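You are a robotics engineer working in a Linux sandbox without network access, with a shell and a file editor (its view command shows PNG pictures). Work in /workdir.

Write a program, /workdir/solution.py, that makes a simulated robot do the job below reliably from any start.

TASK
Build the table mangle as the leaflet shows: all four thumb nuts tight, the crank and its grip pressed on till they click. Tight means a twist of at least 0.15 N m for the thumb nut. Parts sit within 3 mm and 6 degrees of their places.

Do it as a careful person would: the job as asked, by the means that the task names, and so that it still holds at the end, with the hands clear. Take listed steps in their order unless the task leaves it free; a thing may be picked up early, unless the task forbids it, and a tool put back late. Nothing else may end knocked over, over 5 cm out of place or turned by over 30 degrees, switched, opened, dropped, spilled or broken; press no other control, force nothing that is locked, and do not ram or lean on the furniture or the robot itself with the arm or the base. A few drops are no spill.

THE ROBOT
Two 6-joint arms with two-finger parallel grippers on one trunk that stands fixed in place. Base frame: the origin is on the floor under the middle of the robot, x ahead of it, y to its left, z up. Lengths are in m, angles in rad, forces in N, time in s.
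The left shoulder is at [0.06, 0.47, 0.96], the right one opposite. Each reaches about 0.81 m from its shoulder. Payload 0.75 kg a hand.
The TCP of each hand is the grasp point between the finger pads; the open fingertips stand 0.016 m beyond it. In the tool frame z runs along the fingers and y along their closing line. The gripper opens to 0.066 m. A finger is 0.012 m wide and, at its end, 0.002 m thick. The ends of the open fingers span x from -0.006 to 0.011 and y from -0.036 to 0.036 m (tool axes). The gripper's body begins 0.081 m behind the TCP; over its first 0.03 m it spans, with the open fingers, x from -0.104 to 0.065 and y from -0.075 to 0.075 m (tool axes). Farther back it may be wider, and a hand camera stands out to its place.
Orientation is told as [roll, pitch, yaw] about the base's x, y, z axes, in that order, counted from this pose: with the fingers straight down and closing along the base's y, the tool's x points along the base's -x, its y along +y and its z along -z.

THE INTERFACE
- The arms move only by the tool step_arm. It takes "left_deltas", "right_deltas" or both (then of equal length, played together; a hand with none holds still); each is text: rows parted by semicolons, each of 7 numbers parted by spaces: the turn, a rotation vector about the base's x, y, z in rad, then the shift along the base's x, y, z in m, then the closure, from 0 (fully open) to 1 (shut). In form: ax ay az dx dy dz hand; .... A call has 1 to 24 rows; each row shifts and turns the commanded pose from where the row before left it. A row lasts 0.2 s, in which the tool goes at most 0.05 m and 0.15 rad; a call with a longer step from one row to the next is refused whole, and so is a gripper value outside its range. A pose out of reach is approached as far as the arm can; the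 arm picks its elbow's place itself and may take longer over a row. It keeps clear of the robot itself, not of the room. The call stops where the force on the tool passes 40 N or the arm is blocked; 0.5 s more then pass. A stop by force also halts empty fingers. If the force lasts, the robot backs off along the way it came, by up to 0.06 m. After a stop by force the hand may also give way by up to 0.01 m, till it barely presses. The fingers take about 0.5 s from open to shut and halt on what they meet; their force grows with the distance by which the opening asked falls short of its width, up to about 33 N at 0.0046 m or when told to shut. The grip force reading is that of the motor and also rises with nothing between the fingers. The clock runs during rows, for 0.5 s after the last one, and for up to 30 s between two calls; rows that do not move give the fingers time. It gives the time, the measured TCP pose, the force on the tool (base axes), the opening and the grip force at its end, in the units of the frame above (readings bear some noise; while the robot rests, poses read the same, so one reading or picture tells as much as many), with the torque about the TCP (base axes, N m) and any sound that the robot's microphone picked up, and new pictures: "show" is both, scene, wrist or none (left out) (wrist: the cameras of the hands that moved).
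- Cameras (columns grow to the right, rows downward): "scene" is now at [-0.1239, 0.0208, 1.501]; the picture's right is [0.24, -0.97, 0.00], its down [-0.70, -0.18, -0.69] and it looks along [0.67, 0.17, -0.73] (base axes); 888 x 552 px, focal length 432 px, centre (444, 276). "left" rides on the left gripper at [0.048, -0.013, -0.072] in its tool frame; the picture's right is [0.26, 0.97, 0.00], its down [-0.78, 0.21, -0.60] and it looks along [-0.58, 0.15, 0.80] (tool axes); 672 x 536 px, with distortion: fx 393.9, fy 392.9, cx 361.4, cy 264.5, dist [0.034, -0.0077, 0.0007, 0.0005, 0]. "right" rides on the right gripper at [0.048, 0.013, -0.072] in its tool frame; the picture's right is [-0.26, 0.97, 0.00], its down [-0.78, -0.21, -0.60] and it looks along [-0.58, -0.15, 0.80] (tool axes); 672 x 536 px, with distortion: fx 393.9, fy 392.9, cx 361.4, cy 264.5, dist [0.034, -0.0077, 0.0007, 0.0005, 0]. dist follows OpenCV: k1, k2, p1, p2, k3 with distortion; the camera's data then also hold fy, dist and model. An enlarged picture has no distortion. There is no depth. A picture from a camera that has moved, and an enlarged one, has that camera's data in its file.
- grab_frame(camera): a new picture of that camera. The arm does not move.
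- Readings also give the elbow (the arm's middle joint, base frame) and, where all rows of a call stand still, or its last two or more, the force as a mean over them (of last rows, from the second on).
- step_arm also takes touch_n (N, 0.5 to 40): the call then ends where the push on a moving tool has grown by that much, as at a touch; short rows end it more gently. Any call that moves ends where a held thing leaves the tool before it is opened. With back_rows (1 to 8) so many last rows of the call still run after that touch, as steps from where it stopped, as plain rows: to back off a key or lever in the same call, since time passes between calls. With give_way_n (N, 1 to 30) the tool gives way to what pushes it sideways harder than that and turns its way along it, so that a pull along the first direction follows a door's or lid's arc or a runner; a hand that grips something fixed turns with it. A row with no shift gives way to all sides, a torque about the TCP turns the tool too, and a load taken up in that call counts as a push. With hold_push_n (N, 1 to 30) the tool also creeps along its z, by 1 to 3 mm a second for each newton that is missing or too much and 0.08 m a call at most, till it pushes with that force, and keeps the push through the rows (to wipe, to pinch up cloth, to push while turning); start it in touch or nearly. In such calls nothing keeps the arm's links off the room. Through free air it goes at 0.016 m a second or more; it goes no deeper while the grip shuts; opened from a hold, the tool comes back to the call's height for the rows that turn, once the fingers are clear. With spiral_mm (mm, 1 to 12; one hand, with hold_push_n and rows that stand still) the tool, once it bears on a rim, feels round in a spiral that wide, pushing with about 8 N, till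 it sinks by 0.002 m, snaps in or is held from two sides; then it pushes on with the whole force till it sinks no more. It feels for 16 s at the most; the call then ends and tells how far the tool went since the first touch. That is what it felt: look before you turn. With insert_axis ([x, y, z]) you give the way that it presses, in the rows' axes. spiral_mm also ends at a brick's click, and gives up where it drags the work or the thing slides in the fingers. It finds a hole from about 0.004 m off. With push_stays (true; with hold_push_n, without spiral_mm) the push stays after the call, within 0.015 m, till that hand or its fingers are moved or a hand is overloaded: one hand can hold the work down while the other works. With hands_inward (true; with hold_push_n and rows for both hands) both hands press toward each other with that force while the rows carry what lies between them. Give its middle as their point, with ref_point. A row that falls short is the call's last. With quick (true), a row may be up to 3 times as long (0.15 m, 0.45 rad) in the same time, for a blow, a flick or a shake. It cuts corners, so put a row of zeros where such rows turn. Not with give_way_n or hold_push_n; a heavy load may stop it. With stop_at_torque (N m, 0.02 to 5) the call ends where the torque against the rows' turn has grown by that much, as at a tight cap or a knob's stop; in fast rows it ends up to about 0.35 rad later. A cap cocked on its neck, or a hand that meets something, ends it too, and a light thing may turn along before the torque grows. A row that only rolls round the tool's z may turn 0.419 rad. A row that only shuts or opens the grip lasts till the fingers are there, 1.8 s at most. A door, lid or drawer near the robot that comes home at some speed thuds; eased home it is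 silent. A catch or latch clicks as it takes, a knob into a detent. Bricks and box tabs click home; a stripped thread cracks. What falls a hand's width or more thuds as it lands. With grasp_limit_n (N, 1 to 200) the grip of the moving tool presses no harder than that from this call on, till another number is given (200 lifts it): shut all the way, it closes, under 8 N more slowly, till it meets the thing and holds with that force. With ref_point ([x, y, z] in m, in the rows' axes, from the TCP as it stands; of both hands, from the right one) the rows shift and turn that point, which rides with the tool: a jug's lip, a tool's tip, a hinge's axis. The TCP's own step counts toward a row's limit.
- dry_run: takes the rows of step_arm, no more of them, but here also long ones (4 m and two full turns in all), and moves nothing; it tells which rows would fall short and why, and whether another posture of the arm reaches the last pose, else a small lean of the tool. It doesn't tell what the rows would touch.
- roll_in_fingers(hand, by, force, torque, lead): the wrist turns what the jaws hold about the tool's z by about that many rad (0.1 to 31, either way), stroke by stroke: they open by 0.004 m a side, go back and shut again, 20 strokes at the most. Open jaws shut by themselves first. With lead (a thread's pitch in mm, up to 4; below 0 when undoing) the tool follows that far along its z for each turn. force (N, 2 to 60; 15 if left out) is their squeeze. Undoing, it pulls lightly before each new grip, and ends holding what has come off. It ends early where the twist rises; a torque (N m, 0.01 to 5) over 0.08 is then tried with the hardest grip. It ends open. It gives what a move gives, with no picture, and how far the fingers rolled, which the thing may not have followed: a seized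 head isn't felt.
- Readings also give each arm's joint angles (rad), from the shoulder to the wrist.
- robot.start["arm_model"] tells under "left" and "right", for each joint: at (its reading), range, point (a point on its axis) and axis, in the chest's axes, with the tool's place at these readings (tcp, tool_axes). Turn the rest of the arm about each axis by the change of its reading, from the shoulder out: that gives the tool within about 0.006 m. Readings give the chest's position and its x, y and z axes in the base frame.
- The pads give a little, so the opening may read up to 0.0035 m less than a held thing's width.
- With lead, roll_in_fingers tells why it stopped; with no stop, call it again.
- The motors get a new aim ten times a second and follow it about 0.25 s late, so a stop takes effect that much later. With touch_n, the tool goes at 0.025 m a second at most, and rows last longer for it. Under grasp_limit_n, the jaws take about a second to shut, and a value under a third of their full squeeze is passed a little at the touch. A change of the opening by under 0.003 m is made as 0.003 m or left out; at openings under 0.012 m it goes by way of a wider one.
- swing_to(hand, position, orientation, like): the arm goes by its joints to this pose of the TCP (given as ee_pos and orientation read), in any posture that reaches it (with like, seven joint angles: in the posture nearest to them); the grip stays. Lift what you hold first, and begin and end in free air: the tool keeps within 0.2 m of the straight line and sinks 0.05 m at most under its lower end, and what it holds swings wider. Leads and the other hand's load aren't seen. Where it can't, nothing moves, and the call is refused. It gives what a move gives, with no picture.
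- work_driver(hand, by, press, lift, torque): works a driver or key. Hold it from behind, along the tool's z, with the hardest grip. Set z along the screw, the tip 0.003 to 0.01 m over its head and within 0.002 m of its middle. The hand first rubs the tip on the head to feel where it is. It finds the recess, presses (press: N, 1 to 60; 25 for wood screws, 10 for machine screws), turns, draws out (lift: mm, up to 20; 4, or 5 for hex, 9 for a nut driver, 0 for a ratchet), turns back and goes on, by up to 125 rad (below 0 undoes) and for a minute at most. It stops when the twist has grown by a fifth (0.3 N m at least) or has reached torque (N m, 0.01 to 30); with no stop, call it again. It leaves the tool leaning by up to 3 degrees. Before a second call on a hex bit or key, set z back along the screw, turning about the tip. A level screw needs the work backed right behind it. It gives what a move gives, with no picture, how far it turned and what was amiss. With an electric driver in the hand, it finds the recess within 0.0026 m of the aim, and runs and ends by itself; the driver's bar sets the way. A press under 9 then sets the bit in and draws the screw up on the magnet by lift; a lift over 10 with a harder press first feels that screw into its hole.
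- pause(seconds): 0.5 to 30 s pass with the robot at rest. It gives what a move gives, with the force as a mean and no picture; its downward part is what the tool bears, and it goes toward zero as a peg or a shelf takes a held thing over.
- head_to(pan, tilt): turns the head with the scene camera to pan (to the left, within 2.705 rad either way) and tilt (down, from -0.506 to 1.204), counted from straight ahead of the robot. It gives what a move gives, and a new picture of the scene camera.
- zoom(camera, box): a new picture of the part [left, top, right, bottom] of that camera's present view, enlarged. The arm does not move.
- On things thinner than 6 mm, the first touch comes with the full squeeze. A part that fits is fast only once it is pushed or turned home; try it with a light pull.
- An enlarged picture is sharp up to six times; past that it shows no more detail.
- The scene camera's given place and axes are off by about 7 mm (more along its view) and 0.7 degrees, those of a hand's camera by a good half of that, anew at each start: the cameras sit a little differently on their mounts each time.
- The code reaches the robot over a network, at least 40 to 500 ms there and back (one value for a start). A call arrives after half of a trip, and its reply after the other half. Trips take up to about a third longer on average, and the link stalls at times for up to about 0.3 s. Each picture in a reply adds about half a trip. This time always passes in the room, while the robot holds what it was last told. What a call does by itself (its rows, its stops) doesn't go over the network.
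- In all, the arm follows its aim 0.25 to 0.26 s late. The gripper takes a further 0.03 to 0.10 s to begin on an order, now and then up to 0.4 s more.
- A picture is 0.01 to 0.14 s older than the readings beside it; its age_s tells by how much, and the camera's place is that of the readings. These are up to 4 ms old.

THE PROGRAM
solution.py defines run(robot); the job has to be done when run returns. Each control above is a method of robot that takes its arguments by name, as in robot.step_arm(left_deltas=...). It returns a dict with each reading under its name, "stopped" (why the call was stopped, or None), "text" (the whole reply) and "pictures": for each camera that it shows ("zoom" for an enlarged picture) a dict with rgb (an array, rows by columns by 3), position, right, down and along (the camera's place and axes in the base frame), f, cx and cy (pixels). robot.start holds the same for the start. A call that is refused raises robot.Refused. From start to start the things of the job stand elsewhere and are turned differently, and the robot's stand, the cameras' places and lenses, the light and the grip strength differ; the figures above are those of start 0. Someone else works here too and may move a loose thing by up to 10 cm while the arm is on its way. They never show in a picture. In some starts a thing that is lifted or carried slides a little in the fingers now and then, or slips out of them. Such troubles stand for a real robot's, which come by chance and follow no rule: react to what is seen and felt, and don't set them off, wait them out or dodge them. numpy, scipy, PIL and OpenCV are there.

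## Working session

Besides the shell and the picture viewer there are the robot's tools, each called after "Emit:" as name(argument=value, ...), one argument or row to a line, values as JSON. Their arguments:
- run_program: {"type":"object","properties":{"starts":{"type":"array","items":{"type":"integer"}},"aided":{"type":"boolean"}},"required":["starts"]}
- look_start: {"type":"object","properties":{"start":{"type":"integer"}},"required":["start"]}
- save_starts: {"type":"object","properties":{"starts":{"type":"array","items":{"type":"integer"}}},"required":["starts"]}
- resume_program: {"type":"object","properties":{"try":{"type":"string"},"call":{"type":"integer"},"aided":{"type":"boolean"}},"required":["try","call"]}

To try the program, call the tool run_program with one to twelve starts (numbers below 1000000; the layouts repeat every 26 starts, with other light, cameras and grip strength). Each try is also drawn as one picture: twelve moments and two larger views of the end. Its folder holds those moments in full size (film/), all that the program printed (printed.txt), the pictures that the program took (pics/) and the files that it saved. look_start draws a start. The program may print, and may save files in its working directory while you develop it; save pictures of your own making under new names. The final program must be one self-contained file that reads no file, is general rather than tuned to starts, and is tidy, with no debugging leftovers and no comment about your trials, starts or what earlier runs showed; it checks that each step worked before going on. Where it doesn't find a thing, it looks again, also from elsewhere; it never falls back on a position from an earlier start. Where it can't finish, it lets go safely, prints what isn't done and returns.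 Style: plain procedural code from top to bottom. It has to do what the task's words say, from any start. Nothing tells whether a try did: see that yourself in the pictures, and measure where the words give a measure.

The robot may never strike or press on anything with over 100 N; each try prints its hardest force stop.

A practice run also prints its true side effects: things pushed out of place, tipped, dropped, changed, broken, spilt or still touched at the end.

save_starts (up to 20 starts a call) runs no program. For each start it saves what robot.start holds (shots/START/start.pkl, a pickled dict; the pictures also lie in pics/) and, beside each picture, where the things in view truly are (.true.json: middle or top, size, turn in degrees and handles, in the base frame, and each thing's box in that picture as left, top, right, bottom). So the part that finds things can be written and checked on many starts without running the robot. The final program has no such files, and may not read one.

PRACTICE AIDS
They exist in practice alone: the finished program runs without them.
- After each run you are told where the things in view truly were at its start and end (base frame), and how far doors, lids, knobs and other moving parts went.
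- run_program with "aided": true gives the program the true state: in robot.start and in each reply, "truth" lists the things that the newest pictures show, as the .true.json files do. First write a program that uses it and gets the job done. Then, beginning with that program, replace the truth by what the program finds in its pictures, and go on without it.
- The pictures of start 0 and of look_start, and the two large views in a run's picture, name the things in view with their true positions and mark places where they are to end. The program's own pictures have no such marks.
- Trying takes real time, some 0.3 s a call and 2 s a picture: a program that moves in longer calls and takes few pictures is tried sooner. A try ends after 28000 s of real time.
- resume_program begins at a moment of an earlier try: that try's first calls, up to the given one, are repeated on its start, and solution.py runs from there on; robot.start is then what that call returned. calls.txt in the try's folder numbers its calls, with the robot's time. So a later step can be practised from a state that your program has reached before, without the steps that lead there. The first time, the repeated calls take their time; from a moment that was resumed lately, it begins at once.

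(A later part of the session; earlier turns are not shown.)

```bash
cd /workdir && cat src/60_plan.py src/70_survey.py
```

```text
# ---------------------------------------------------------------- planning

HOVER = 45 * MM
NEVER = 1e4
RELAY_COST = 6.0
GRASPS = {}


def grasps_of(name):
    """All grasps of a kind of part: the tool's poses in the part's frame, their widths and costs."""
    if name not in GRASPS:
        rows = []
        for centre, line, width, depth, cost in KINDS[name]["pinches"]:
            for y in (line, -line):
                x = unit(np.cross(y, Z if abs(y[2]) < 0.9 else Y))
                for spin in spins(Y, 36):
                    R = np.column_stack([x, y, np.cross(x, y)]) @ spin
                    if name not in ("drive roller", "top roller") or R[2, 2] < -0.7:
                        rows.append((pose(np.array(centre) * MM + R @ (depth * MM * Z - TIP), R), width * MM, cost))
        GRASPS[name] = [np.array(column) for column in zip(*rows)]
    return GRASPS[name]


def posture_cost(hand, T, floor):
    """How awkward the poses T are for an arm; NEVER where it can't reach or dips under the floor."""
    q, left = joints_for(hand, T)
    margin = np.minimum(q - JOINT_RANGE[:, 0], JOINT_RANGE[:, 1] - q)
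    corners = np.vstack([SHAPES["palm"]["corners"][:, :3], SHAPES["wrist"]["corners"]])
    lowest = T[..., 2, 3] + (T[..., 2, :3] @ corners.T).min(-1)
    tight = (ramp(margin, np.array([0, 0, 0, 0.8, 0.45, 0.5]) + 1e-6, 0) ** 2).sum(-1)
    cost = 2 * tight + 4 * ramp(left, 0.045, 0.008) ** 2 + 0.6 * np.arccos(np.clip(-T[..., 2, 2], -1, 1)) ** 2
    return np.where((left > 0.008) & (margin.min(-1) > 0.04) & (lowest > floor + 3 * MM), cost, NEVER)


def room_at(hand, T, width, obstacles, limit=5 * MM):
    """How much room the hand has at a pose. Its body, being less surely placed, counts as nearer."""
    q = reachable(hand, T)
    if q is None:
        return -1.0
    for k, body in enumerate(bodies(hand, q, width, T)[:5]):
        scale = 1 if k < 2 else 2.5
        limit = gap_to(body, obstacles, limit * scale) / scale
        if limit <= 0:
            break
    return limit


def backed(T, distance):
    return T @ pose(-distance * Z)


def room_cost(room):
    return NEVER if room < 1.0 * MM else 2.5 * ramp(room, 3.2 * MM, 1.0 * MM) ** 2


def opening_for(hand, T, width, obstacles):
    """How wide to open at a grasp, and the room that leaves on the way in or out."""
    best = (-1.0, width)
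    for extra in (14 * MM, 10 * MM, 6.5 * MM):
        room = 5 * MM
        for distance in (0, 10 * MM, 22 * MM, HOVER):
            room = room_at(hand, backed(T, distance), min(width + extra, OPENING), obstacles, room) if room > best[0] else room
        best = max(best, (room, min(width + extra, OPENING)))
        if room > 3.2 * MM:
            break
    return best[1], best[0]


def stop_cost(hand, part, grasp, width, way, travel, obstacles):
    """What it costs to take or leave a part at its pose, moving it along way for so long a travel."""
    T = part["pose"] @ grasp
    if not part.get("rides") and room_at(hand, T, width + 2.4 * MM, [part], MM) < 0.3 * MM:
        return NEVER
    room = opening_for(hand, T, width, obstacles + [part] * (not part.get("rides")))[1]
    for distance in np.linspace(0, travel, 2 + int(travel / (25 * MM)))[1:]:
        room = room_at(hand, pose(way * distance) @ T, width, obstacles, room) if room >= MM else room
    return room_cost(room)


def free_spots(cell, part, obstacles):
    """A few places on the board with room for a part, where the arms reach well."""
    radius, spots = part["shape"]["radius"], []
    points = np.vstack([carry(t["pose"], t["shape"]["wire"]) for t in obstacles if t["name"] in KINDS or t["name"] in ("holders", "base")])
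    grid = np.array([(x, y, 0) for x in np.arange(-0.225, 0.07, 0.01) for y in np.arange(-0.365, 0.37, 0.01)])
    room = cKDTree(points[:, :2]).query(grid[:, :2])[0] - radius
    for thing in obstacles:
        if thing["name"] in ("base", "drip pan"):
            local = carry(inverse(thing["pose"]), grid)[:, :2]
            room[np.all((local > thing["shape"]["low"][:2]) & (local < thing["shape"]["high"][:2]), axis=1)] = -1
    reaches = np.array([np.linalg.norm((grid - hand["shoulder"])[:, :2], axis=1) for hand in cell["hands"].values()])
    inside = np.array([edge_distance(point) for point in grid]) > radius + 6 * MM
    for reach, count in ((reaches.max(0), 3), (reaches[0], 1), (reaches[1], 1)):
        cost = np.where(inside & (room > 6 * MM), 10 * np.maximum(reach, 0.5) + 1.5 * ramp(room, 0.035, 0) ** 2, NEVER)
        for _ in range(count):
            for spot_ in spots:
                cost[np.linalg.norm(grid - spot_, axis=1) < 0.035] = NEVER
            if cost.min() < NEVER:
                spots.append(grid[cost.argmin()])
    return spots


def resting_poses(cell, part, obstacles):
    if part["name"].endswith("roller"):
        return KINDS[part["name"]]["homes"]
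    poses = []
    for place in free_spots(cell, part, obstacles):
        for R in lying_turns(part["name"], 12):
            T = centred(part["name"], R, place)
            poses.append(pose(-Z * carry(T, part["shape"]["corners"])[:, 2].min()) @ T)
    return poses


def cheapest_chain(cost, own, first, rests):
    """The cheapest series of (stop, arm, grasp) from the first stop, by way of rests, to a goal."""
    goals = 1 + rests
    levels = [cost[goals:].min(0)]
    leaving = []
    for _ in range(2 if rests else 0):
        leaving.append((cost[1:goals] + own + levels[-1]).reshape(rests, -1))
        levels.append(np.minimum(levels[0], (cost[1:goals] + RELAY_COST + leaving[-1].min(1)[:, None, None]).min(0)))
    total = first + levels[-1]
    (arm, grasp), stop, chain = np.unravel_index(total.argmin(), total.shape), 0, []
    for level in range(len(levels) - 1, -1, -1):
        chain.append((stop, arm, grasp))
        if levels[level][arm, grasp] >= levels[0][arm, grasp]:
            return total.min(), chain + [(goals + cost[goals:, arm, grasp].argmin(), arm, grasp)]
        rest = (cost[1:goals, arm, grasp] + leaving[level - 1].min(1)).argmin()
        chain.append((1 + rest, arm, grasp))
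        stop, (arm, grasp) = 1 + rest, np.unravel_index(leaving[level - 1][rest].argmin(), total.shape)


def plan(cell, part, goals):
    """How to get a part to one of the goals, putting it down on the way for a new grasp where needed.

    Gives the hand, the grasp and its width for the first stretch, and the goal or the resting pose at
    which that stretch ends. None if there is no way.
    """
    hands, obstacles = list(cell["hands"].values()), without(cell["things"], part) + screens_of(cell)[:3]
    grasps, widths, own = grasps_of(part["name"])
    holder = next((k for k, hand in enumerate(hands) if hand["held"] is part), None)
    if holder is not None:
        grasps, widths, own = np.r_[grasps, [inverse(hands[holder]["grasp"])]], np.r_[widths, hands[holder]["pinch"]], np.r_[own, NEVER]
    known, best = {}, (NEVER, None)
    for with_rests in (False, True):
        rests = resting_poses(cell, part, obstacles) if with_rests else []
        stops = [{"pose": T, "way": Z, "travel": HOVER, "cost": 0.0} for T in [part["pose"]] + rests] + goals
        cost = np.array([[np.maximum(*(posture_cost(hand, pose(stop["way"] * distance) @ stop["pose"] @ grasps, -10 * MM if k == 0 else 0)
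                                       for distance in (0, stop["travel"]))) + stop["cost"] for hand in hands] for k, stop in enumerate(stops)], np.float32)
        if holder is not None:
            cost[0] = NEVER
            cost[0, holder, -1] = -NEVER
        for grasp, arm in part.get("failed", []):
            cost[0, arm] += 2 * (np.abs(grasps - grasp).max((1, 2)) < 0.3) * (holder is None)
        checked = np.zeros(cost.shape, bool)
        checked[0] = holder is not None
        for _ in range(4000):
            total, chain = cheapest_chain(cost + np.float32(0.15) * ~checked, own, cost[0] + own, len(rests))
            unchecked = [entry for entry in chain if not checked[entry]]
            if total > min(NEVER / 2, best[0]) or not unchecked:
                break
            for k, arm, g in unchecked:
                key = (k == 0, arm, round(widths[g], 4), np.round(stops[k]["pose"] @ grasps[g], 4).tobytes())
                if key not in known:
                    there = dict(part, pose=stops[k]["pose"], rides=own[g] == NEVER)
                    known[key] = stop_cost(hands[arm], there, grasps[g], widths[g], stops[k]["way"], stops[k]["travel"], obstacles)
                cost[k, arm, g] += known[key]
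                checked[k, arm, g] = True
        if total < min(NEVER / 2, best[0]) and not unchecked:
            k, arm, g = chain[1]
            best = (total, {"hand": hands[arm], "grasp": grasps[g], "width": widths[g], "stop": stops[k], "cost": total, "stretches": len(chain) // 2})
        if best[0] < RELAY_COST + 2:
            break
    return best[1]


def arm_room(cell, hand, q, obstacles, limit):
    parts = bodies(hand, q)
    held = [dict(hand["held"], pose=parts[2]["pose"] @ hand["grasp"])] if hand["held"] else []
    for body in held + parts[:5]:
        limit = gap_to(body, obstacles, limit)
    return limit


def joint_line(hand, a, b):
    """Points on the straight line between two postures, one for each row."""
    poses = [links(hand, a + (b - a) * share)[2] for share in np.linspace(0, 1, 9)]
    count = 1 + int(8 * max(max(norm(Q[:3, 3] - P[:3, 3]) / 0.03, norm(turn_vector(Q[:3, :3] @ P[:3, :3].T)) / 0.115) for P, Q in zip(poses, poses[1:])))
    return [a + (b - a) * k / count for k in range(1, count + 1)]


def travel(cell, hand, goal):
    """Takes the arm through free air to a posture, raising it from the shoulder as far as is needed."""
    obstacles = without(cell["things"], hand["held"]) + screens_of(cell, hand)
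    ends = [(links(hand, q)[2][:3, 3], arm_room(cell, hand, q, obstacles, 0.025)) for q in (hand["q"], goal)]
    tucks = [np.array([0, -a, b, 0, 0, 0]) for a, b in ((0, 0), (0.08, 0), (0.18, 0), (0.32, 0.05), (0.5, 0.2), (0.75, 0.4))]
    best = (-np.inf, None)
    for up, down in sorted(((a, b) for a in tucks for b in tucks), key=lambda pair: -1.3 * pair[0][1] - pair[1][1] + abs(pair[0][1] - pair[1][1])):
        corners, path, spare = [hand["q"], hand["q"] + up, goal + down, goal], [], 0.0
        for a, b in zip(corners, corners[1:]):
            path += joint_line(hand, a, b) + [b] * (b is not goal) if norm(b - a) > 1e-9 else []
        for q in path[:-1]:
            point = links(hand, q)[2][:3, 3]
            needed = min([0.022] + [room - 3 * MM + 0.15 * norm(point - end) for end, room in ends])
            spare = min(spare, arm_room(cell, hand, q, obstacles, 0.025) - needed)
            if spare <= best[0]:
                break
        if spare > best[0]:
            best = (spare, path)
        if spare >= 0:
            break
    return not follow(cell, hand, best[1] or [goal])["stopped"]


# ---------------------------------------------------------------- getting to know the bench

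PARKED = {"left": np.array([-1.0, -0.45, 2.0, 0, 1.5, 0]), "right": np.array([-0.15, -0.45, 2.0, 0, 1.5, 0])}
BENCH_HEIGHT = 0.75


def park(cell, hand):
    if np.abs(hand["q"] - PARKED[hand["side"]]).max() > 0.15:
        travel(cell, hand, PARKED[hand["side"]])


def other_hand(cell, hand):
    return cell["hands"]["left" if hand["side"] == "right" else "right"]


def corners_of(x, y, z):
    return np.array([(a, b, c) for a in x for b in y for c in z]) * MM


def find_bench(cell):
    """Finds the board in the head's picture and makes the middle of the base the origin."""
    view = view_of(take_readings(cell, cell["robot"].grab_frame(camera="scene"))["pictures"]["scene"])
    bench = [thing_at(name, np.eye(4)) for name in ("board", "holders", "base")]
    aim, fits = on_level(view, view["centre"], BENCH_HEIGHT), []
    for x in (-0.2, -0.1, 0, 0.1, 0.2):
        for y in (-0.12, 0, 0.12):
            guess = dict(view, pose=pose(-aim - [x, y, 0]) @ view["told"], rides=True)
            fits.append(search(guess, bench, rig={"pivot": guess["pose"][:3, 3], "cov": spread((45, 45, 15), 0.7)}, count=2))
    fit = max(fits, key=lambda fit: fit["score"] * min(1.0, fit["counts"].sum() / 300))
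    if fit["score"] < 0.35:
        return False
    found = fit["views"][0]["pose"]
    cell["origin"] = view["told"][:3, 3] - found[:3, 3]
    cell["scene"] = {"pose": found, "f": view["f"], "centre": view["centre"], "size": view["valid"].shape[::-1], "fix": found @ inverse(view["told"])}
    cell["things"] = bench
    for hand in cell["hands"].values():
        hand["shoulder"] = hand["shoulder"] - cell["origin"]
        hand["read"] = pose(-cell["origin"]) @ hand["read"]
    return True


def board_views(cell):
    """Three enlarged pictures of the board, with both arms out of the way."""
    for hand in cell["hands"].values():
        park(cell, hand)
    views = [dict(scene_view(cell, corners_of((-245, 125), y, (0, 30))), rides=True) for y in ((120, 395), (-140, 200), (-395, -120))]
    fit = match(views, fixed(cell["things"]), screens_of(cell), {"pivot": views[0]["pose"][:3, 3], "cov": spread(5, 0.4)}, (10, 6, 4))
    cell["scene"].update(pose=fit["lift"] @ cell["scene"]["pose"], fix=fit["lift"] @ cell["scene"]["fix"])
    return [dict(view, rides=False) for view in fit["views"]]


def survey(cell):
    """Looks over the board from the head, forgets the loose parts that are gone and finds those that are missing."""
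    views = board_views(cell)
    for thing in [thing for thing in cell["things"] if thing["name"] in KINDS and not thing.get("mounted") and not thing.get("rides")]:
        fit = match(views, [thing], without(cell["things"], thing) + screens_of(cell), None, (4,), gap=3.0)
        if fit["counts"][0] > 40 and fit["score"] < 0.25:
            cell["things"] = without(cell["things"], thing)
    for _ in range(2):
        find_parts(views, cell["things"], screens_of(cell))


def viewpoint(cell, hand, point, distance, spin=0.0):
    """A posture from which the hand's camera looks at a point, or None."""
    obstacles, camera, options = cell["things"] + screens_of(cell, hand), hand["mount"], []
    outward = unit((point - hand["shoulder"]) * [1, 1, 0])
    for lean in np.arange(-20, 61, 10) * DEG:
        for roll in spin + np.arange(-30, 31, 15) * DEG:
            R = turn(np.cross(outward, Z) * lean) @ turn_between(X, outward) @ FINGERS_DOWN @ turn(roll * Z)
            T = pose(point - R @ (camera[:3, 3] + distance * camera[:3, 2]), R)
            options.append((float(posture_cost(hand, T, 0)) + abs(roll - spin) + 2 * angle_between(R @ camera[:3, 2], -Z) ** 2, T))
    for cost, T in sorted(options, key=lambda option: option[0]):
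        if cost < NEVER and room_at(hand, T, hand["width"], obstacles, 0.03) >= 0.03:
            return reachable(hand, T)
    return None


def scout(cell, hand, point, distance=0.33, spin=0.0):
    """Looks at a place with a hand's camera and takes note of missing parts there."""
    q = viewpoint(cell, hand, point, distance, spin)
    if q is not None:
        park(cell, other_hand(cell, hand))
        travel(cell, hand, q)
        hand["calibrated"] = hand.get("calibrated") or calibrate_mount(cell, hand)
        view = look(cell, hand)
        if view and missing(cell["things"]):
            find_parts([view], cell["things"], screens_of(cell, hand) + bodies(hand, T=tool(hand))[:2])


def search_bench(cell, name):
    """Looks for a part from the head, then with the hands all over the bench."""
    survey(cell)
    for x, y in ((60, 300), (60, -300), (-150, 290), (-150, -290), (0, 0), (-170, 0), (190, 300), (190, -300)):
        point = np.array([x, y, 0]) * MM
        for spin in (0, 1.2, -1.2):
            if not loose_parts(cell, name):
                scout(cell, min(cell["hands"].values(), key=lambda hand: norm(point - hand["shoulder"])), point, 0.3, spin)


def loose_parts(cell, name):
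    return [thing for thing in cell["things"] if thing["name"] == name and not thing.get("mounted")]


def set_up(robot):
    """Finds the bench and the parts, and lets both hands learn where they truly are."""
    cell = {"robot": robot, "origin": np.zeros(3), "chest": np.array(robot.start["chest position"]), "things": [], "mounted": {},
            "hands": {side: new_hand(side, robot.start) for side in ("left", "right")}}
    for side, hand in cell["hands"].items():
        raised = hand["q"] - [0, 0.2, 0, 0, 0, 0]
        follow(cell, hand, joint_line(hand, hand["q"], raised) + joint_line(hand, raised, PARKED[side]))
    pan, tilt = robot.start["head pan, tilt"]
    for turn_by, nod in ((0, 0), (0.15, 0.1), (-0.15, 0.1), (0, -0.15)):
        if turn_by or nod:
            robot.head_to(pan=pan + turn_by, tilt=min(tilt + nod, 1.2))
        if find_bench(cell):
            survey(cell)
            for side, y in (("right", -0.25), ("left", 0.27)):
                for x, spin in ((-0.12, 0), (0.02, 1.2), (0.02, -1.2)):
                    scout(cell, cell["hands"][side], np.array([x, y, 0]), spin=spin)
            return cell
    return None
```

```bash
cd /workdir && cat src/80_handle.py src/85_mount.py src/99_run.py src/devtail.py
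```

```text
# ---------------------------------------------------------------- taking and leaving parts

def obstacles_for(cell, hand):
    return without(cell["things"], hand["held"]) + screens_of(cell)[:3]


def forget(cell, part):
    cell["things"] = without(cell["things"], part)


def confirm(cell, hand, part):
    """Looks at a loose part from close by. False if it doesn't lie as it was thought to."""
    before = part["pose"]
    part["cov"] = LEANING if part["leaning"] else RESTING
    view = look(cell, hand, [part])
    if view is None:
        return False
    others = without(cell["things"], part) + screens_of(cell, hand)
    fingers = bodies(hand, T=tool(hand))[:2]
    if part["shape"]["radius"] < 0.05:
        mask = colour_masks(view, others + fingers)[KINDS[part["name"]]["colour"]].astype(np.float32)
        free = (view["valid"] > silhouette(view, fingers)).astype(np.float32)
        now = fitted(view, part, others + fingers, mask, free)
        rival = identify(view, part["name"], project(view, middle_of(part))[0], others + fingers, mask, free, now["rating"] < 0.45)
        if rival and rival["rating"] > max(0.3, now["rating"] + 0.04) and gap_to(rival, [t for t in others if t["name"] in KINDS], MM) > -3 * MM:
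            part.update(pose=rival["pose"], leaning=rival["leaning"], score=1.0, cov=LEANING if rival["leaning"] else RESTING)
        elif now["rating"] < 0.2:
            part["score"] = 0.0
    if part["score"] < 0.3:
        forget(cell, part)
        find_parts([view], cell["things"], screens_of(cell, hand) + fingers)
        return False
    return norm(middle_of(part) - carry(before, part["shape"]["middle"])) < 8 * MM and norm(turn_vector(part["pose"][:3, :3] @ before[:3, :3].T)) < 12 * DEG


def pinched(hand, part, grasp):
    """The part's pose in the tool's frame once the fingers have centred and squared it."""
    T = inverse(tool(hand)) @ part["pose"]
    middle, line, axis = carry(T @ grasp, TIP), T[:3, :3] @ grasp[:3, 1], T[:3, :3] @ KINDS[part["name"]].get("axis", grasp[:3, 1])
    squared = turn_between(axis, unit(axis * [1, 0, 1])) if abs(axis[1]) < 0.5 else turn_between(line, Y)
    return nudge(np.r_[0, -middle[1], 0, turn_vector(squared)], middle) @ T


def holds(hand):
    return hand["width"] > max(0.6 * hand["pinch"] - 2 * MM, 0.4 * MM) or hand["pinch"] < 4 * MM


def let_go(cell, hand, width):
    part = hand["held"]
    relax(cell, hand)
    if part:
        hand["held"], part["rides"] = None, False
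    set_fingers(cell, hand, width)


def withdraw(cell, hand, distance=HOVER):
    glide(cell, hand, backed(tool(hand), 12 * MM), 5 * MM)
    glide(cell, hand, backed(tool(hand), distance - 12 * MM), 12 * MM)


def pick(cell, part, route):
    """Takes a part as the route says and lifts it. False if that didn't work."""
    hand, grasp, width = route["hand"], route["grasp"], route["width"]
    park(cell, other_hand(cell, hand))
    set_fingers(cell, hand, OPENING)
    for _ in range(2):
        q = reachable(hand, backed(part["pose"] @ grasp, HOVER))
        if q is None or not travel(cell, hand, q):
            return False
        if norm(rig_of(hand)["cov"].diagonal()[:3]) < (9 * MM) ** 2:
            break
        look(cell, hand)
    if not confirm(cell, hand, part):
        return False
    opening, room = opening_for(hand, part["pose"] @ grasp, width, obstacles_for(cell, hand))
    if room < 0.5 * MM:
        return False
    set_fingers(cell, hand, opening)
    for distance in (16 * MM, 0):
        glide(cell, hand, backed(part["pose"] @ grasp, distance), 6 * MM)
        for _ in range(3):
            if not look(cell, hand, [part]) or part["score"] < 0.25 and part["count"] > 30:
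                withdraw(cell, hand, HOVER - distance)
                return False
            goal, loose = backed(part["pose"] @ grasp, distance), tool(hand)[:3, 2] if distance else tool(hand)[:3, 1] * 0.5
            miss = norm(misfit(hand, goal, TIP, 0.02, loose)[1])
            if miss > 1.0 * MM:
                settle(cell, hand, goal, 0.8 * MM, TIP, 0.02, loose)
            if miss < 3 * MM:
                break
    hand.update(pinch=width, grasp=pinched(hand, part, grasp))
    set_fingers(cell, hand, 0.0)
    if not holds(hand) or hand["width"] > width + 3 * MM:
        part.setdefault("failed", []).append((grasp, list(cell["hands"]).index(hand["side"])))
        let_go(cell, hand, opening)
        withdraw(cell, hand)
        return False
    R = block_diag(*[tool(hand)[:3, :3]] * 2)
    hand["held"] = part
    part.update(rides=True, failed=[], leaning=False, best=0.6, cov=R @ spread((1.2, 0.5, 1.2), (2.5, 3, 1.5)) @ R.T)
    carry_along(hand)
    glide(cell, hand, pose(HOVER * Z) @ tool(hand), 6 * MM)
    return still_held(cell, hand)


def still_held(cell, hand, focus=()):
    """Looks at what the hand holds. If it has slipped out, the hand opens and the part counts as missing."""
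    part = hand["held"]
    part["cov"] = part["cov"] + slip_of(hand, 0.7, 1.2)
    if holds(hand):
        look(cell, hand, focus)
        if holds(hand) and (hand["pinch"] > 4 * MM or part.get("score", 1) > 0.25):
            return True
    hand["held"] = None
    forget(cell, part)
    set_fingers(cell, hand, min(OPENING, hand["pinch"] + 10 * MM))
    return False


def put_down(cell, hand, rest):
    """Leaves the held part at a resting pose."""
    part = hand["held"]

    def target(height):
        return pose(height * Z) @ rest @ inverse(hand["grasp"])

    q = reachable(hand, target(HOVER))
    if q is None or not travel(cell, hand, q) or not still_held(cell, hand):
        return
    glide(cell, hand, target(8 * MM))
    if not still_held(cell, hand):
        return
    settle(cell, hand, target(5 * MM), 1.5 * MM)
    glide(cell, hand, target(-1.5 * MM), 3 * MM, contact=True)
    opening = opening_for(hand, tool(hand), hand["pinch"], obstacles_for(cell, hand))[0]
    let_go(cell, hand, opening)
    part.update(pose=pose((middle_of(part) - carry(rest, part["shape"]["middle"])) * [1, 1, 0]) @ rest, cov=RESTING)
    withdraw(cell, hand)


# ---------------------------------------------------------------- the leaflet's steps

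# The part, the side (and the stud) it goes to, and the parts that guide it.
STEPS = (
    [("drip pan", 0, [])]
    + [("frame", side, []) for side in BOTH]
    + [("lower bearing", side, [("frame", side)]) for side in BOTH]
    + [(name, 0, [("frame", -1), ("frame", 1)]) for name in ("drive roller", "top roller")]
    + [("upper bearing", side, [("frame", side)]) for side in BOTH]
    + [("buffer", side, [("frame", side), ("upper bearing", side)]) for side in BOTH]
    + [("top bar", 0, [("frame", -1), ("frame", 1)])]
    + [("thumb nut", (side, stud), [("frame", side), ("top bar", 0)]) for side, stud in ((1, -1), (-1, -1), (-1, 1), (1, 1))]
    + [("crank", 0, [("drive roller", 0)]), ("grip", 0, [("crank", 0)])])

# In mm: how high a part sits on the frames, how far over its seat it enters its guides, where it is
# lined up anew on the way in, and how far over its seat it may be let go, the hand having no room lower down.
HEIGHTS = {"lower bearing": 36, "drive roller": 59.9, "top roller": 99.9, "upper bearing": 101.1, "buffer": 123.9, "top bar": 143}
DEPTHS = {"drip pan": 20, "frame": 20, "lower bearing": 107, "drive roller": 91, "top roller": 51, "upper bearing": 42, "buffer": 19,
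          "top bar": 15, "thumb nut": 7.2, "crank": 20, "grip": 24.3}
HALTS = {"drip pan": [8, 3], "drive roller": [24], "top roller": [6]}
SHORTS = {"lower bearing": (36, 44, 54, 0), "upper bearing": (0, 9, 13, 18)}
PLAY = spread((0.5, 0.5, 0.2), 0.4)


def seat_of(cell, step):
    """Where a step's part belongs, going by the parts that guide it, and the way out of that seat."""
    name, place, guides = step
    poses = [cell["mounted"][guide]["pose"] for guide in guides]
    if name in ("drip pan", "frame"):
        return spot(0, 95 * place, 16.2), Z
    if name == "thumb nut":
        return poses[0] @ spot(24 * place[1], 0, 150.8), poses[0][:3, 2]
    if name == "crank":
        axis = poses[0][:3, 1]
        return pose(carry(poses[0], -113 * MM * Y), turn_between(Y, axis)), -axis
    if name == "grip":
        return poses[0] @ spot(0, -21.7, -51.7), -poses[0][:3, 1]
    if place:
        return poses[0] @ spot(0, 0, HEIGHTS[name]), poses[0][:3, 2]
    right, left = (carry(T, 145 * MM * Z) for T in poses)
    return pose((right + left) / 2 * [1, 1, 0] + (16.2 + HEIGHTS[name]) * MM * Z, turn_between(Y, unit((left - right) * [1, 1, 0]))), Z


def goals_of(cell, step):
    """The poses in which a step's part may be let go."""
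    name, depth = step[0], DEPTHS[step[0]]
    seat, way = seat_of(cell, step)
    turns = KINDS[name]["same"] + ([turn(np.pi * Z) @ R for R in KINDS[name]["same"]] if name == "top roller" else [])
    return [{"pose": pose(way * short * MM) @ seat @ pose(R=R), "way": way, "travel": (depth - short + 25) * MM, "cost": 0.04 * short,
             "short": short * MM, "turn": pose(R=R)} for R in turns for short in SHORTS.get(name, [0])]


def height_over(cell, step, part):
    seat, way = seat_of(cell, step)
    return (part["pose"][:3, 3] - seat[:3, 3]) @ way


def aim_for(cell, hand, step, goal, height):
    """The tool's pose that puts the held part so high over its seat."""
    seat, way = seat_of(cell, step)
    return pose(way * height) @ seat @ goal["turn"] @ inverse(hand["grasp"])


def guides_of(cell, step):
    return [cell["mounted"][guide] for guide in step[2]]


def line_up(cell, hand, step, goal, height, tolerance, attempts):
    """Brings the held part in line with its seat, so high over it. False if the part is lost."""
    lever = np.clip(hand["held"]["shape"]["radius"], 0.03, 0.1)
    for attempt in range(attempts):
        target, mouth, way = aim_for(cell, hand, step, goal, height), hand["grasp"][:3, 3], seat_of(cell, step)[1]
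        if norm(misfit(hand, target, mouth, lever, way)[1]) < tolerance + attempt * 0.12 * MM + 0.004 * lever:
            break
        settle(cell, hand, target, 0.8 * tolerance + 0.003 * lever, mouth, lever, way)
        if not still_held(cell, hand, guides_of(cell, step)):
            return False
    return True


def offer(cell, hand, step, goal):
    """Brings the held part to just outside its seat's mouth. False if the part is lost."""
    for gap, tolerance in ((12, 4), (3, 0.6)):
        height = (DEPTHS[step[0]] + gap) * MM
        glide(cell, hand, aim_for(cell, hand, step, goal, height), 6 * MM)
        if not still_held(cell, hand, guides_of(cell, step)) or not line_up(cell, hand, step, goal, height, tolerance * MM, 6):
            return False
    return True


def slide_in(cell, hand, step, goal):
    """Slides the held part from its seat's mouth to where it is to be let go. False if it catches."""
    part, depth, halts = hand["held"], DEPTHS[step[0]] * MM, [halt * MM for halt in HALTS.get(step[0], [])]
    for height in [depth - 7 * MM] + halts + [goal["short"] - 1.5 * MM]:
        for push in (0, 3 * MM, 6 * MM):
            glide(cell, hand, aim_for(cell, hand, step, goal, height - push), 2.5 * MM if height > depth - 8 * MM else 5 * MM, contact=True)
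            relax(cell, hand)
            if not still_held(cell, hand, guides_of(cell, step)):
                return False
            if height_over(cell, step, part) < height + 4 * MM:
                break
        else:
            return False
        if height in halts and not line_up(cell, hand, step, goal, height, 0.9 * MM, 2):
            return False
    return True


def seated(cell, step, part):
    seat, name = seat_of(cell, step)[0], step[0]
    turns = [np.eye(3)] + [turn(np.pi * Z)] * (name == "top roller")
    return norm(middle_of(part) - carry(seat, part["shape"]["middle"])) < 2.5 * MM \
        and min(turn_apart(name, part["pose"][:3, :3], seat[:3, :3] @ R) for R in turns) < 5 * DEG


def fit_part(cell, hand, step, goal):
    """Puts the held part into its seat, lets go and checks how it sits."""
    part, guides, depth = hand["held"], guides_of(cell, step), DEPTHS[step[0]]
    for guide in guides:
        guide["cov"] = PLAY
    q = reachable(hand, aim_for(cell, hand, step, goal, (depth + 25) * MM))
    if q is None or not travel(cell, hand, q) or not still_held(cell, hand, guides):
        return False
    for _ in range(3):
        if not offer(cell, hand, step, goal):
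            return False
        if slide_in(cell, hand, step, goal):
            break
        if not hand["held"]:
            return False
        glide(cell, hand, pose(seat_of(cell, step)[1] * ((depth + 12) * MM - height_over(cell, step, part))) @ tool(hand), 5 * MM)
        if not still_held(cell, hand, guides):
            return False
    else:
        return False
    let_go(cell, hand, opening_for(hand, tool(hand), hand["pinch"], obstacles_for(cell, hand))[0])
    seat, way = seat_of(cell, step)
    play_ = (part["pose"] @ inverse(goal["turn"]) @ inverse(seat))
    part.update(pose=play_ @ seat if step[0] == "drip pan" else seat, cov=spread(0.8, 0.8) + np.pad(np.outer(way, way), (0, 3)) * (2 * MM) ** 2)
    withdraw(cell, hand)
    look(cell, hand, [part])
    if seated(cell, step, part):
        part.update(mounted=True, cov=PLAY)
        cell["mounted"][step[:2]] = part
    return seated(cell, step, part)


def do_step(cell, step):
    """Fetches a step's part and mounts it, trying again where something goes amiss."""
    name = step[0]
    for _ in range(14):
        holder = next((hand for hand in cell["hands"].values() if hand["held"]), None)
        if not loose_parts(cell, name):
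            search_bench(cell, name)
        parts = [holder["held"]] if holder else sorted(loose_parts(cell, name), key=lambda part: part["leaning"])
        routes = [(route, part) for part in parts for route in [plan(cell, part, goals_of(cell, step))] if route]
        if not routes:
            return False
        route, part = min(routes, key=lambda option: option[0]["cost"] + option[1]["leaning"])
        if not holder:
            pick(cell, part, route)
        elif "turn" not in route["stop"]:
            put_down(cell, holder, route["stop"]["pose"])
        elif fit_part(cell, holder, step, route["stop"]):
            return True
    return False


def run(robot):
    cell = set_up(robot)
    if cell is None:
        print("Not done: the bench wasn't found, so nothing is mounted.")
        return
    for index, step in enumerate(STEPS):
        if not do_step(cell, step):
            print("Not done:", ", ".join(later[0] for later in STEPS[index:]))
            break
    for hand in cell["hands"].values():
        park(cell, hand)


# ================= DEV ONLY =================
import pickle, time, traceback, copy
from PIL import Image, ImageDraw
np.set_printoptions(precision=1, suppress=True, linewidth=220)
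DEV = {"calls": 0, "time": 0, "depth": 0, "moves": [], "n": 0, "last": None, "t0": time.time()}
def dlog(*a):
    with open("log.txt", "a") as f: print("%4d %4.0f %s" % (DEV["calls"], DEV["time"], " " * DEV["depth"]), *a, file=f)
class Counted:
    def __init__(s, robot): s.r, s.start, s.Refused = robot, robot.start, robot.Refused
    def __getattr__(s, name):
        def call(**kw):
            r = getattr(s.r, name)(**kw); DEV["calls"] += 1; DEV["time"] = r.get("time", DEV["time"]); DEV["last"] = r
            if r.get("stopped"): dlog("STOPPED", name, r["stopped"])
            extra = [l for l in r.get("text", "").split("\n") if l and not l.startswith(("time", "left", "right", "chest", "head pan", "stopped"))]
            if extra and name not in ("grab_frame", "zoom"): dlog("TEXT", name, " | ".join(extra)[:400])
            return r
        return call
def strip(cell):
    shapes = {id(v): k for k, v in SHAPES.items()}
    class P(pickle.Pickler):
        def persistent_id(s, o): return shapes.get(id(o)) if isinstance(o, dict) else "robot" if isinstance(o, Counted) else None
    return P
def dsave(cell, tag, **more):
    with open("ck_%04d_%s.pkl" % (DEV["calls"], tag), "wb") as f: strip(cell)(f).dump(dict(more, cell=cell, calls=DEV["calls"]))
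def dload(path, robot=None):
    class U(pickle.Unpickler):
        def persistent_load(s, k): return robot if k == "robot" else SHAPES[k]
    return U(open(path, "rb")).load()
def mm(v): return np.round(np.asarray(v) * 1000, 1)
def pstr(T): return "%s %s" % (mm(T[:3, 3]), np.round(turn_vector(T[:3, :3]) / DEG, 1))
def wrap(name, before=None, after=None):
    inner = globals()[name]
    def outer(*a, **k):
        c = before(*a, **k) if before else None
        DEV["depth"] += 1; t = time.process_time()
        try: r = inner(*a, **k)
        finally: DEV["depth"] -= 1
        if after: after(r, c, time.process_time() - t, *a, **k)
        return r
    globals()[name] = outer
def draw(view, things, others, name):
    im = Image.fromarray(view["rgb"]); d = ImageDraw.Draw(im); pts, _, _, own = visible_edges(view, things, others, 5.0)
    for (u, v), o in zip(project(view, pts)[0], own): d.point([(u + .5, v + .5), (u + 1.5, v + .5)], fill=(255, 0, 255) if things[o].get("rides") else (0, 255, 255))
    im.save(name, quality=88)
def _look(r, c, t, cell, hand, focus=()):
    if r is None: return dlog("look", hand["side"], "LOST")
    s = step_of(tool(hand) @ inverse(c[0]), c[0][:3, 3]); held = hand["held"]; txt = ""
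    if held:
        g = step_of(hand["grasp"] @ inverse(c[1]), carry(c[1], held["shape"]["middle"])); txt = "| held %.2f/%d %s %s" % (held["score"], held["count"], mm(g[:3]), g[3:] / DEG)
    for f, p in zip(focus, c[2]):
        g = step_of(f["pose"] @ inverse(p), middle_of(f)); txt += " | %s %.2f/%d %s %s" % (f["name"][:9], f["score"], f["count"], mm(g[:3]), g[3:] / DEG)
    dlog("look", hand["side"][0], "%.1fs" % t, mm(s[:3]), s[3:] / DEG, txt)
    os.makedirs("ov", exist_ok=True); draw(r, cell["things"] + bodies(hand, T=tool(hand))[:2], screens_of(cell, hand), "ov/%04d.jpg" % DEV["calls"])
wrap("look", lambda cell, hand, focus=(): (tool(hand), hand.get("grasp"), [f["pose"] for f in focus]), _look)
def _follow(r, c, t, cell, hand, path, contact=False, **k):
    DEV["moves"].append(dict(c, side=hand["side"], path=np.array(path), end=hand["q"].copy(), contact=contact, call=DEV["calls"], read=hand["read"], held=hand["held"] and hand["held"]["name"]))
    A, B = links(hand, path[-1])[2], links(hand, hand["q"])[2]
    if len(path) > 1 or contact: dlog("move", hand["side"][0], len(path), "by", mm(A[:3, 3] - links(hand, c["q"])[2][:3, 3]), "miss", mm(B[:3, 3] - A[:3, 3]), "F", r[hand["side"] + "_contact_force"], "C" * contact)
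wrap("follow", lambda cell, hand, *a, **k: dict(q=hand["q"].copy(), aim=hand["aim"].copy(), way=hand["way"].copy(), fr=friction_of(hand, hand["q"])), _follow)
wrap("settle", lambda cell, hand, goal, tol, point=TIP, lever=0.03, loose=Z: (DEV["calls"], misfit(hand, goal, point, lever, loose)[1]), lambda r, c, t, *a, **k: dlog("settle", mm(c[1]), "->", mm(r), "in", DEV["calls"] - c[0]))
wrap("plan", None, lambda r, c, t, cell, part, goals: dlog("plan", part["name"], pstr(part["pose"]), "%.1fs" % t, r and "%s cost %.1f n%d w%.0f z@pick %s z@stop %s %s" % (
    r["hand"]["side"], r["cost"], r["stretches"], r["width"] * 1000, np.round((part["pose"] @ r["grasp"])[:3, 2] * 10), np.round((r["stop"]["pose"] @ r["grasp"])[:3, 2] * 10), "goal" if "turn" in r["stop"] else mm(r["stop"]["pose"][:3, 3]))))
def _found(r, c, t, views, things, screens):
    for x in things[c:]: dlog("found", x["name"], pstr(x["pose"]), "r%.2f" % x["rating"], "lean" * x["leaning"])
    dlog("find %.1fs missing" % t, missing(things))
wrap("find_parts", lambda v, things, s: len(things), _found)
wrap("set_fingers", None, lambda r, c, t, cell, hand, w, **k: dlog("fingers", mm(w), "->", mm(hand["width"]), r[hand["side"] + "_gripper_force"]))
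wrap("calibrate_mount", lambda cell, hand: hand["mount"], lambda r, c, t, cell, hand: dlog("mount", r, pstr(inverse(c) @ hand["mount"])))
for _n in DEV_TRACE:
    wrap(_n, (lambda n: lambda *a, **k: dlog(n.upper()))(_n), (lambda n: lambda r, c, t, *a, **k: dlog(n, "=", r if not isinstance(r, dict) else "dict") if r is not None else None)(_n))
wrap("seated", None, lambda r, c, t, cell, step, part: dlog("seated", r, pstr(part["pose"]), "seat", pstr(seat_of(cell, step)[0])))
def run(robot):
    robot = Counted(robot); first = 0; cell = None
    try:
        if DEV_RESUME:
            ck = dload(DEV_RESUME, robot); cell, first, DEV["calls"] = ck["cell"], ck["index"], ck["calls"]
        else:
            cell = set_up(robot)
        dlog("origin", mm(cell["origin"]))
        if DEV_SCRIPT: return exec(open("/workdir/" + DEV_SCRIPT).read(), dict(globals(), cell=cell, robot=robot))
        for index in range(first, min(DEV_LAST, len(STEPS))):
            dsave(cell, "s%02d" % index, index=index); DEV["index"] = index; dlog("=== STEP", index, STEPS[index][:2], "real %.0f cpu %.0f" % (time.time() - DEV["t0"], time.process_time()))
            if not do_step(cell, STEPS[index]):
                print("Not done from", index, STEPS[index][:2]); break
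        else:
            dsave(cell, "s%02d" % (index + 1), index=index + 1)
            if index + 1 == len(STEPS) and "finish" in globals(): finish(cell)
        if not any(hand["held"] for hand in cell["hands"].values()):
            for hand in cell["hands"].values(): park(cell, hand)
    except Exception as e:
        dlog(traceback.format_exc()); print("CRASH", repr(e)[:200])
    finally:
        dlog("END real %.0f cpu %.0f" % (time.time() - DEV["t0"], time.process_time())); pickle.dump(DEV["moves"], open("moves.pkl", "wb"))
        if cell: dsave(cell, "end", index=DEV.get("index", 0))
```

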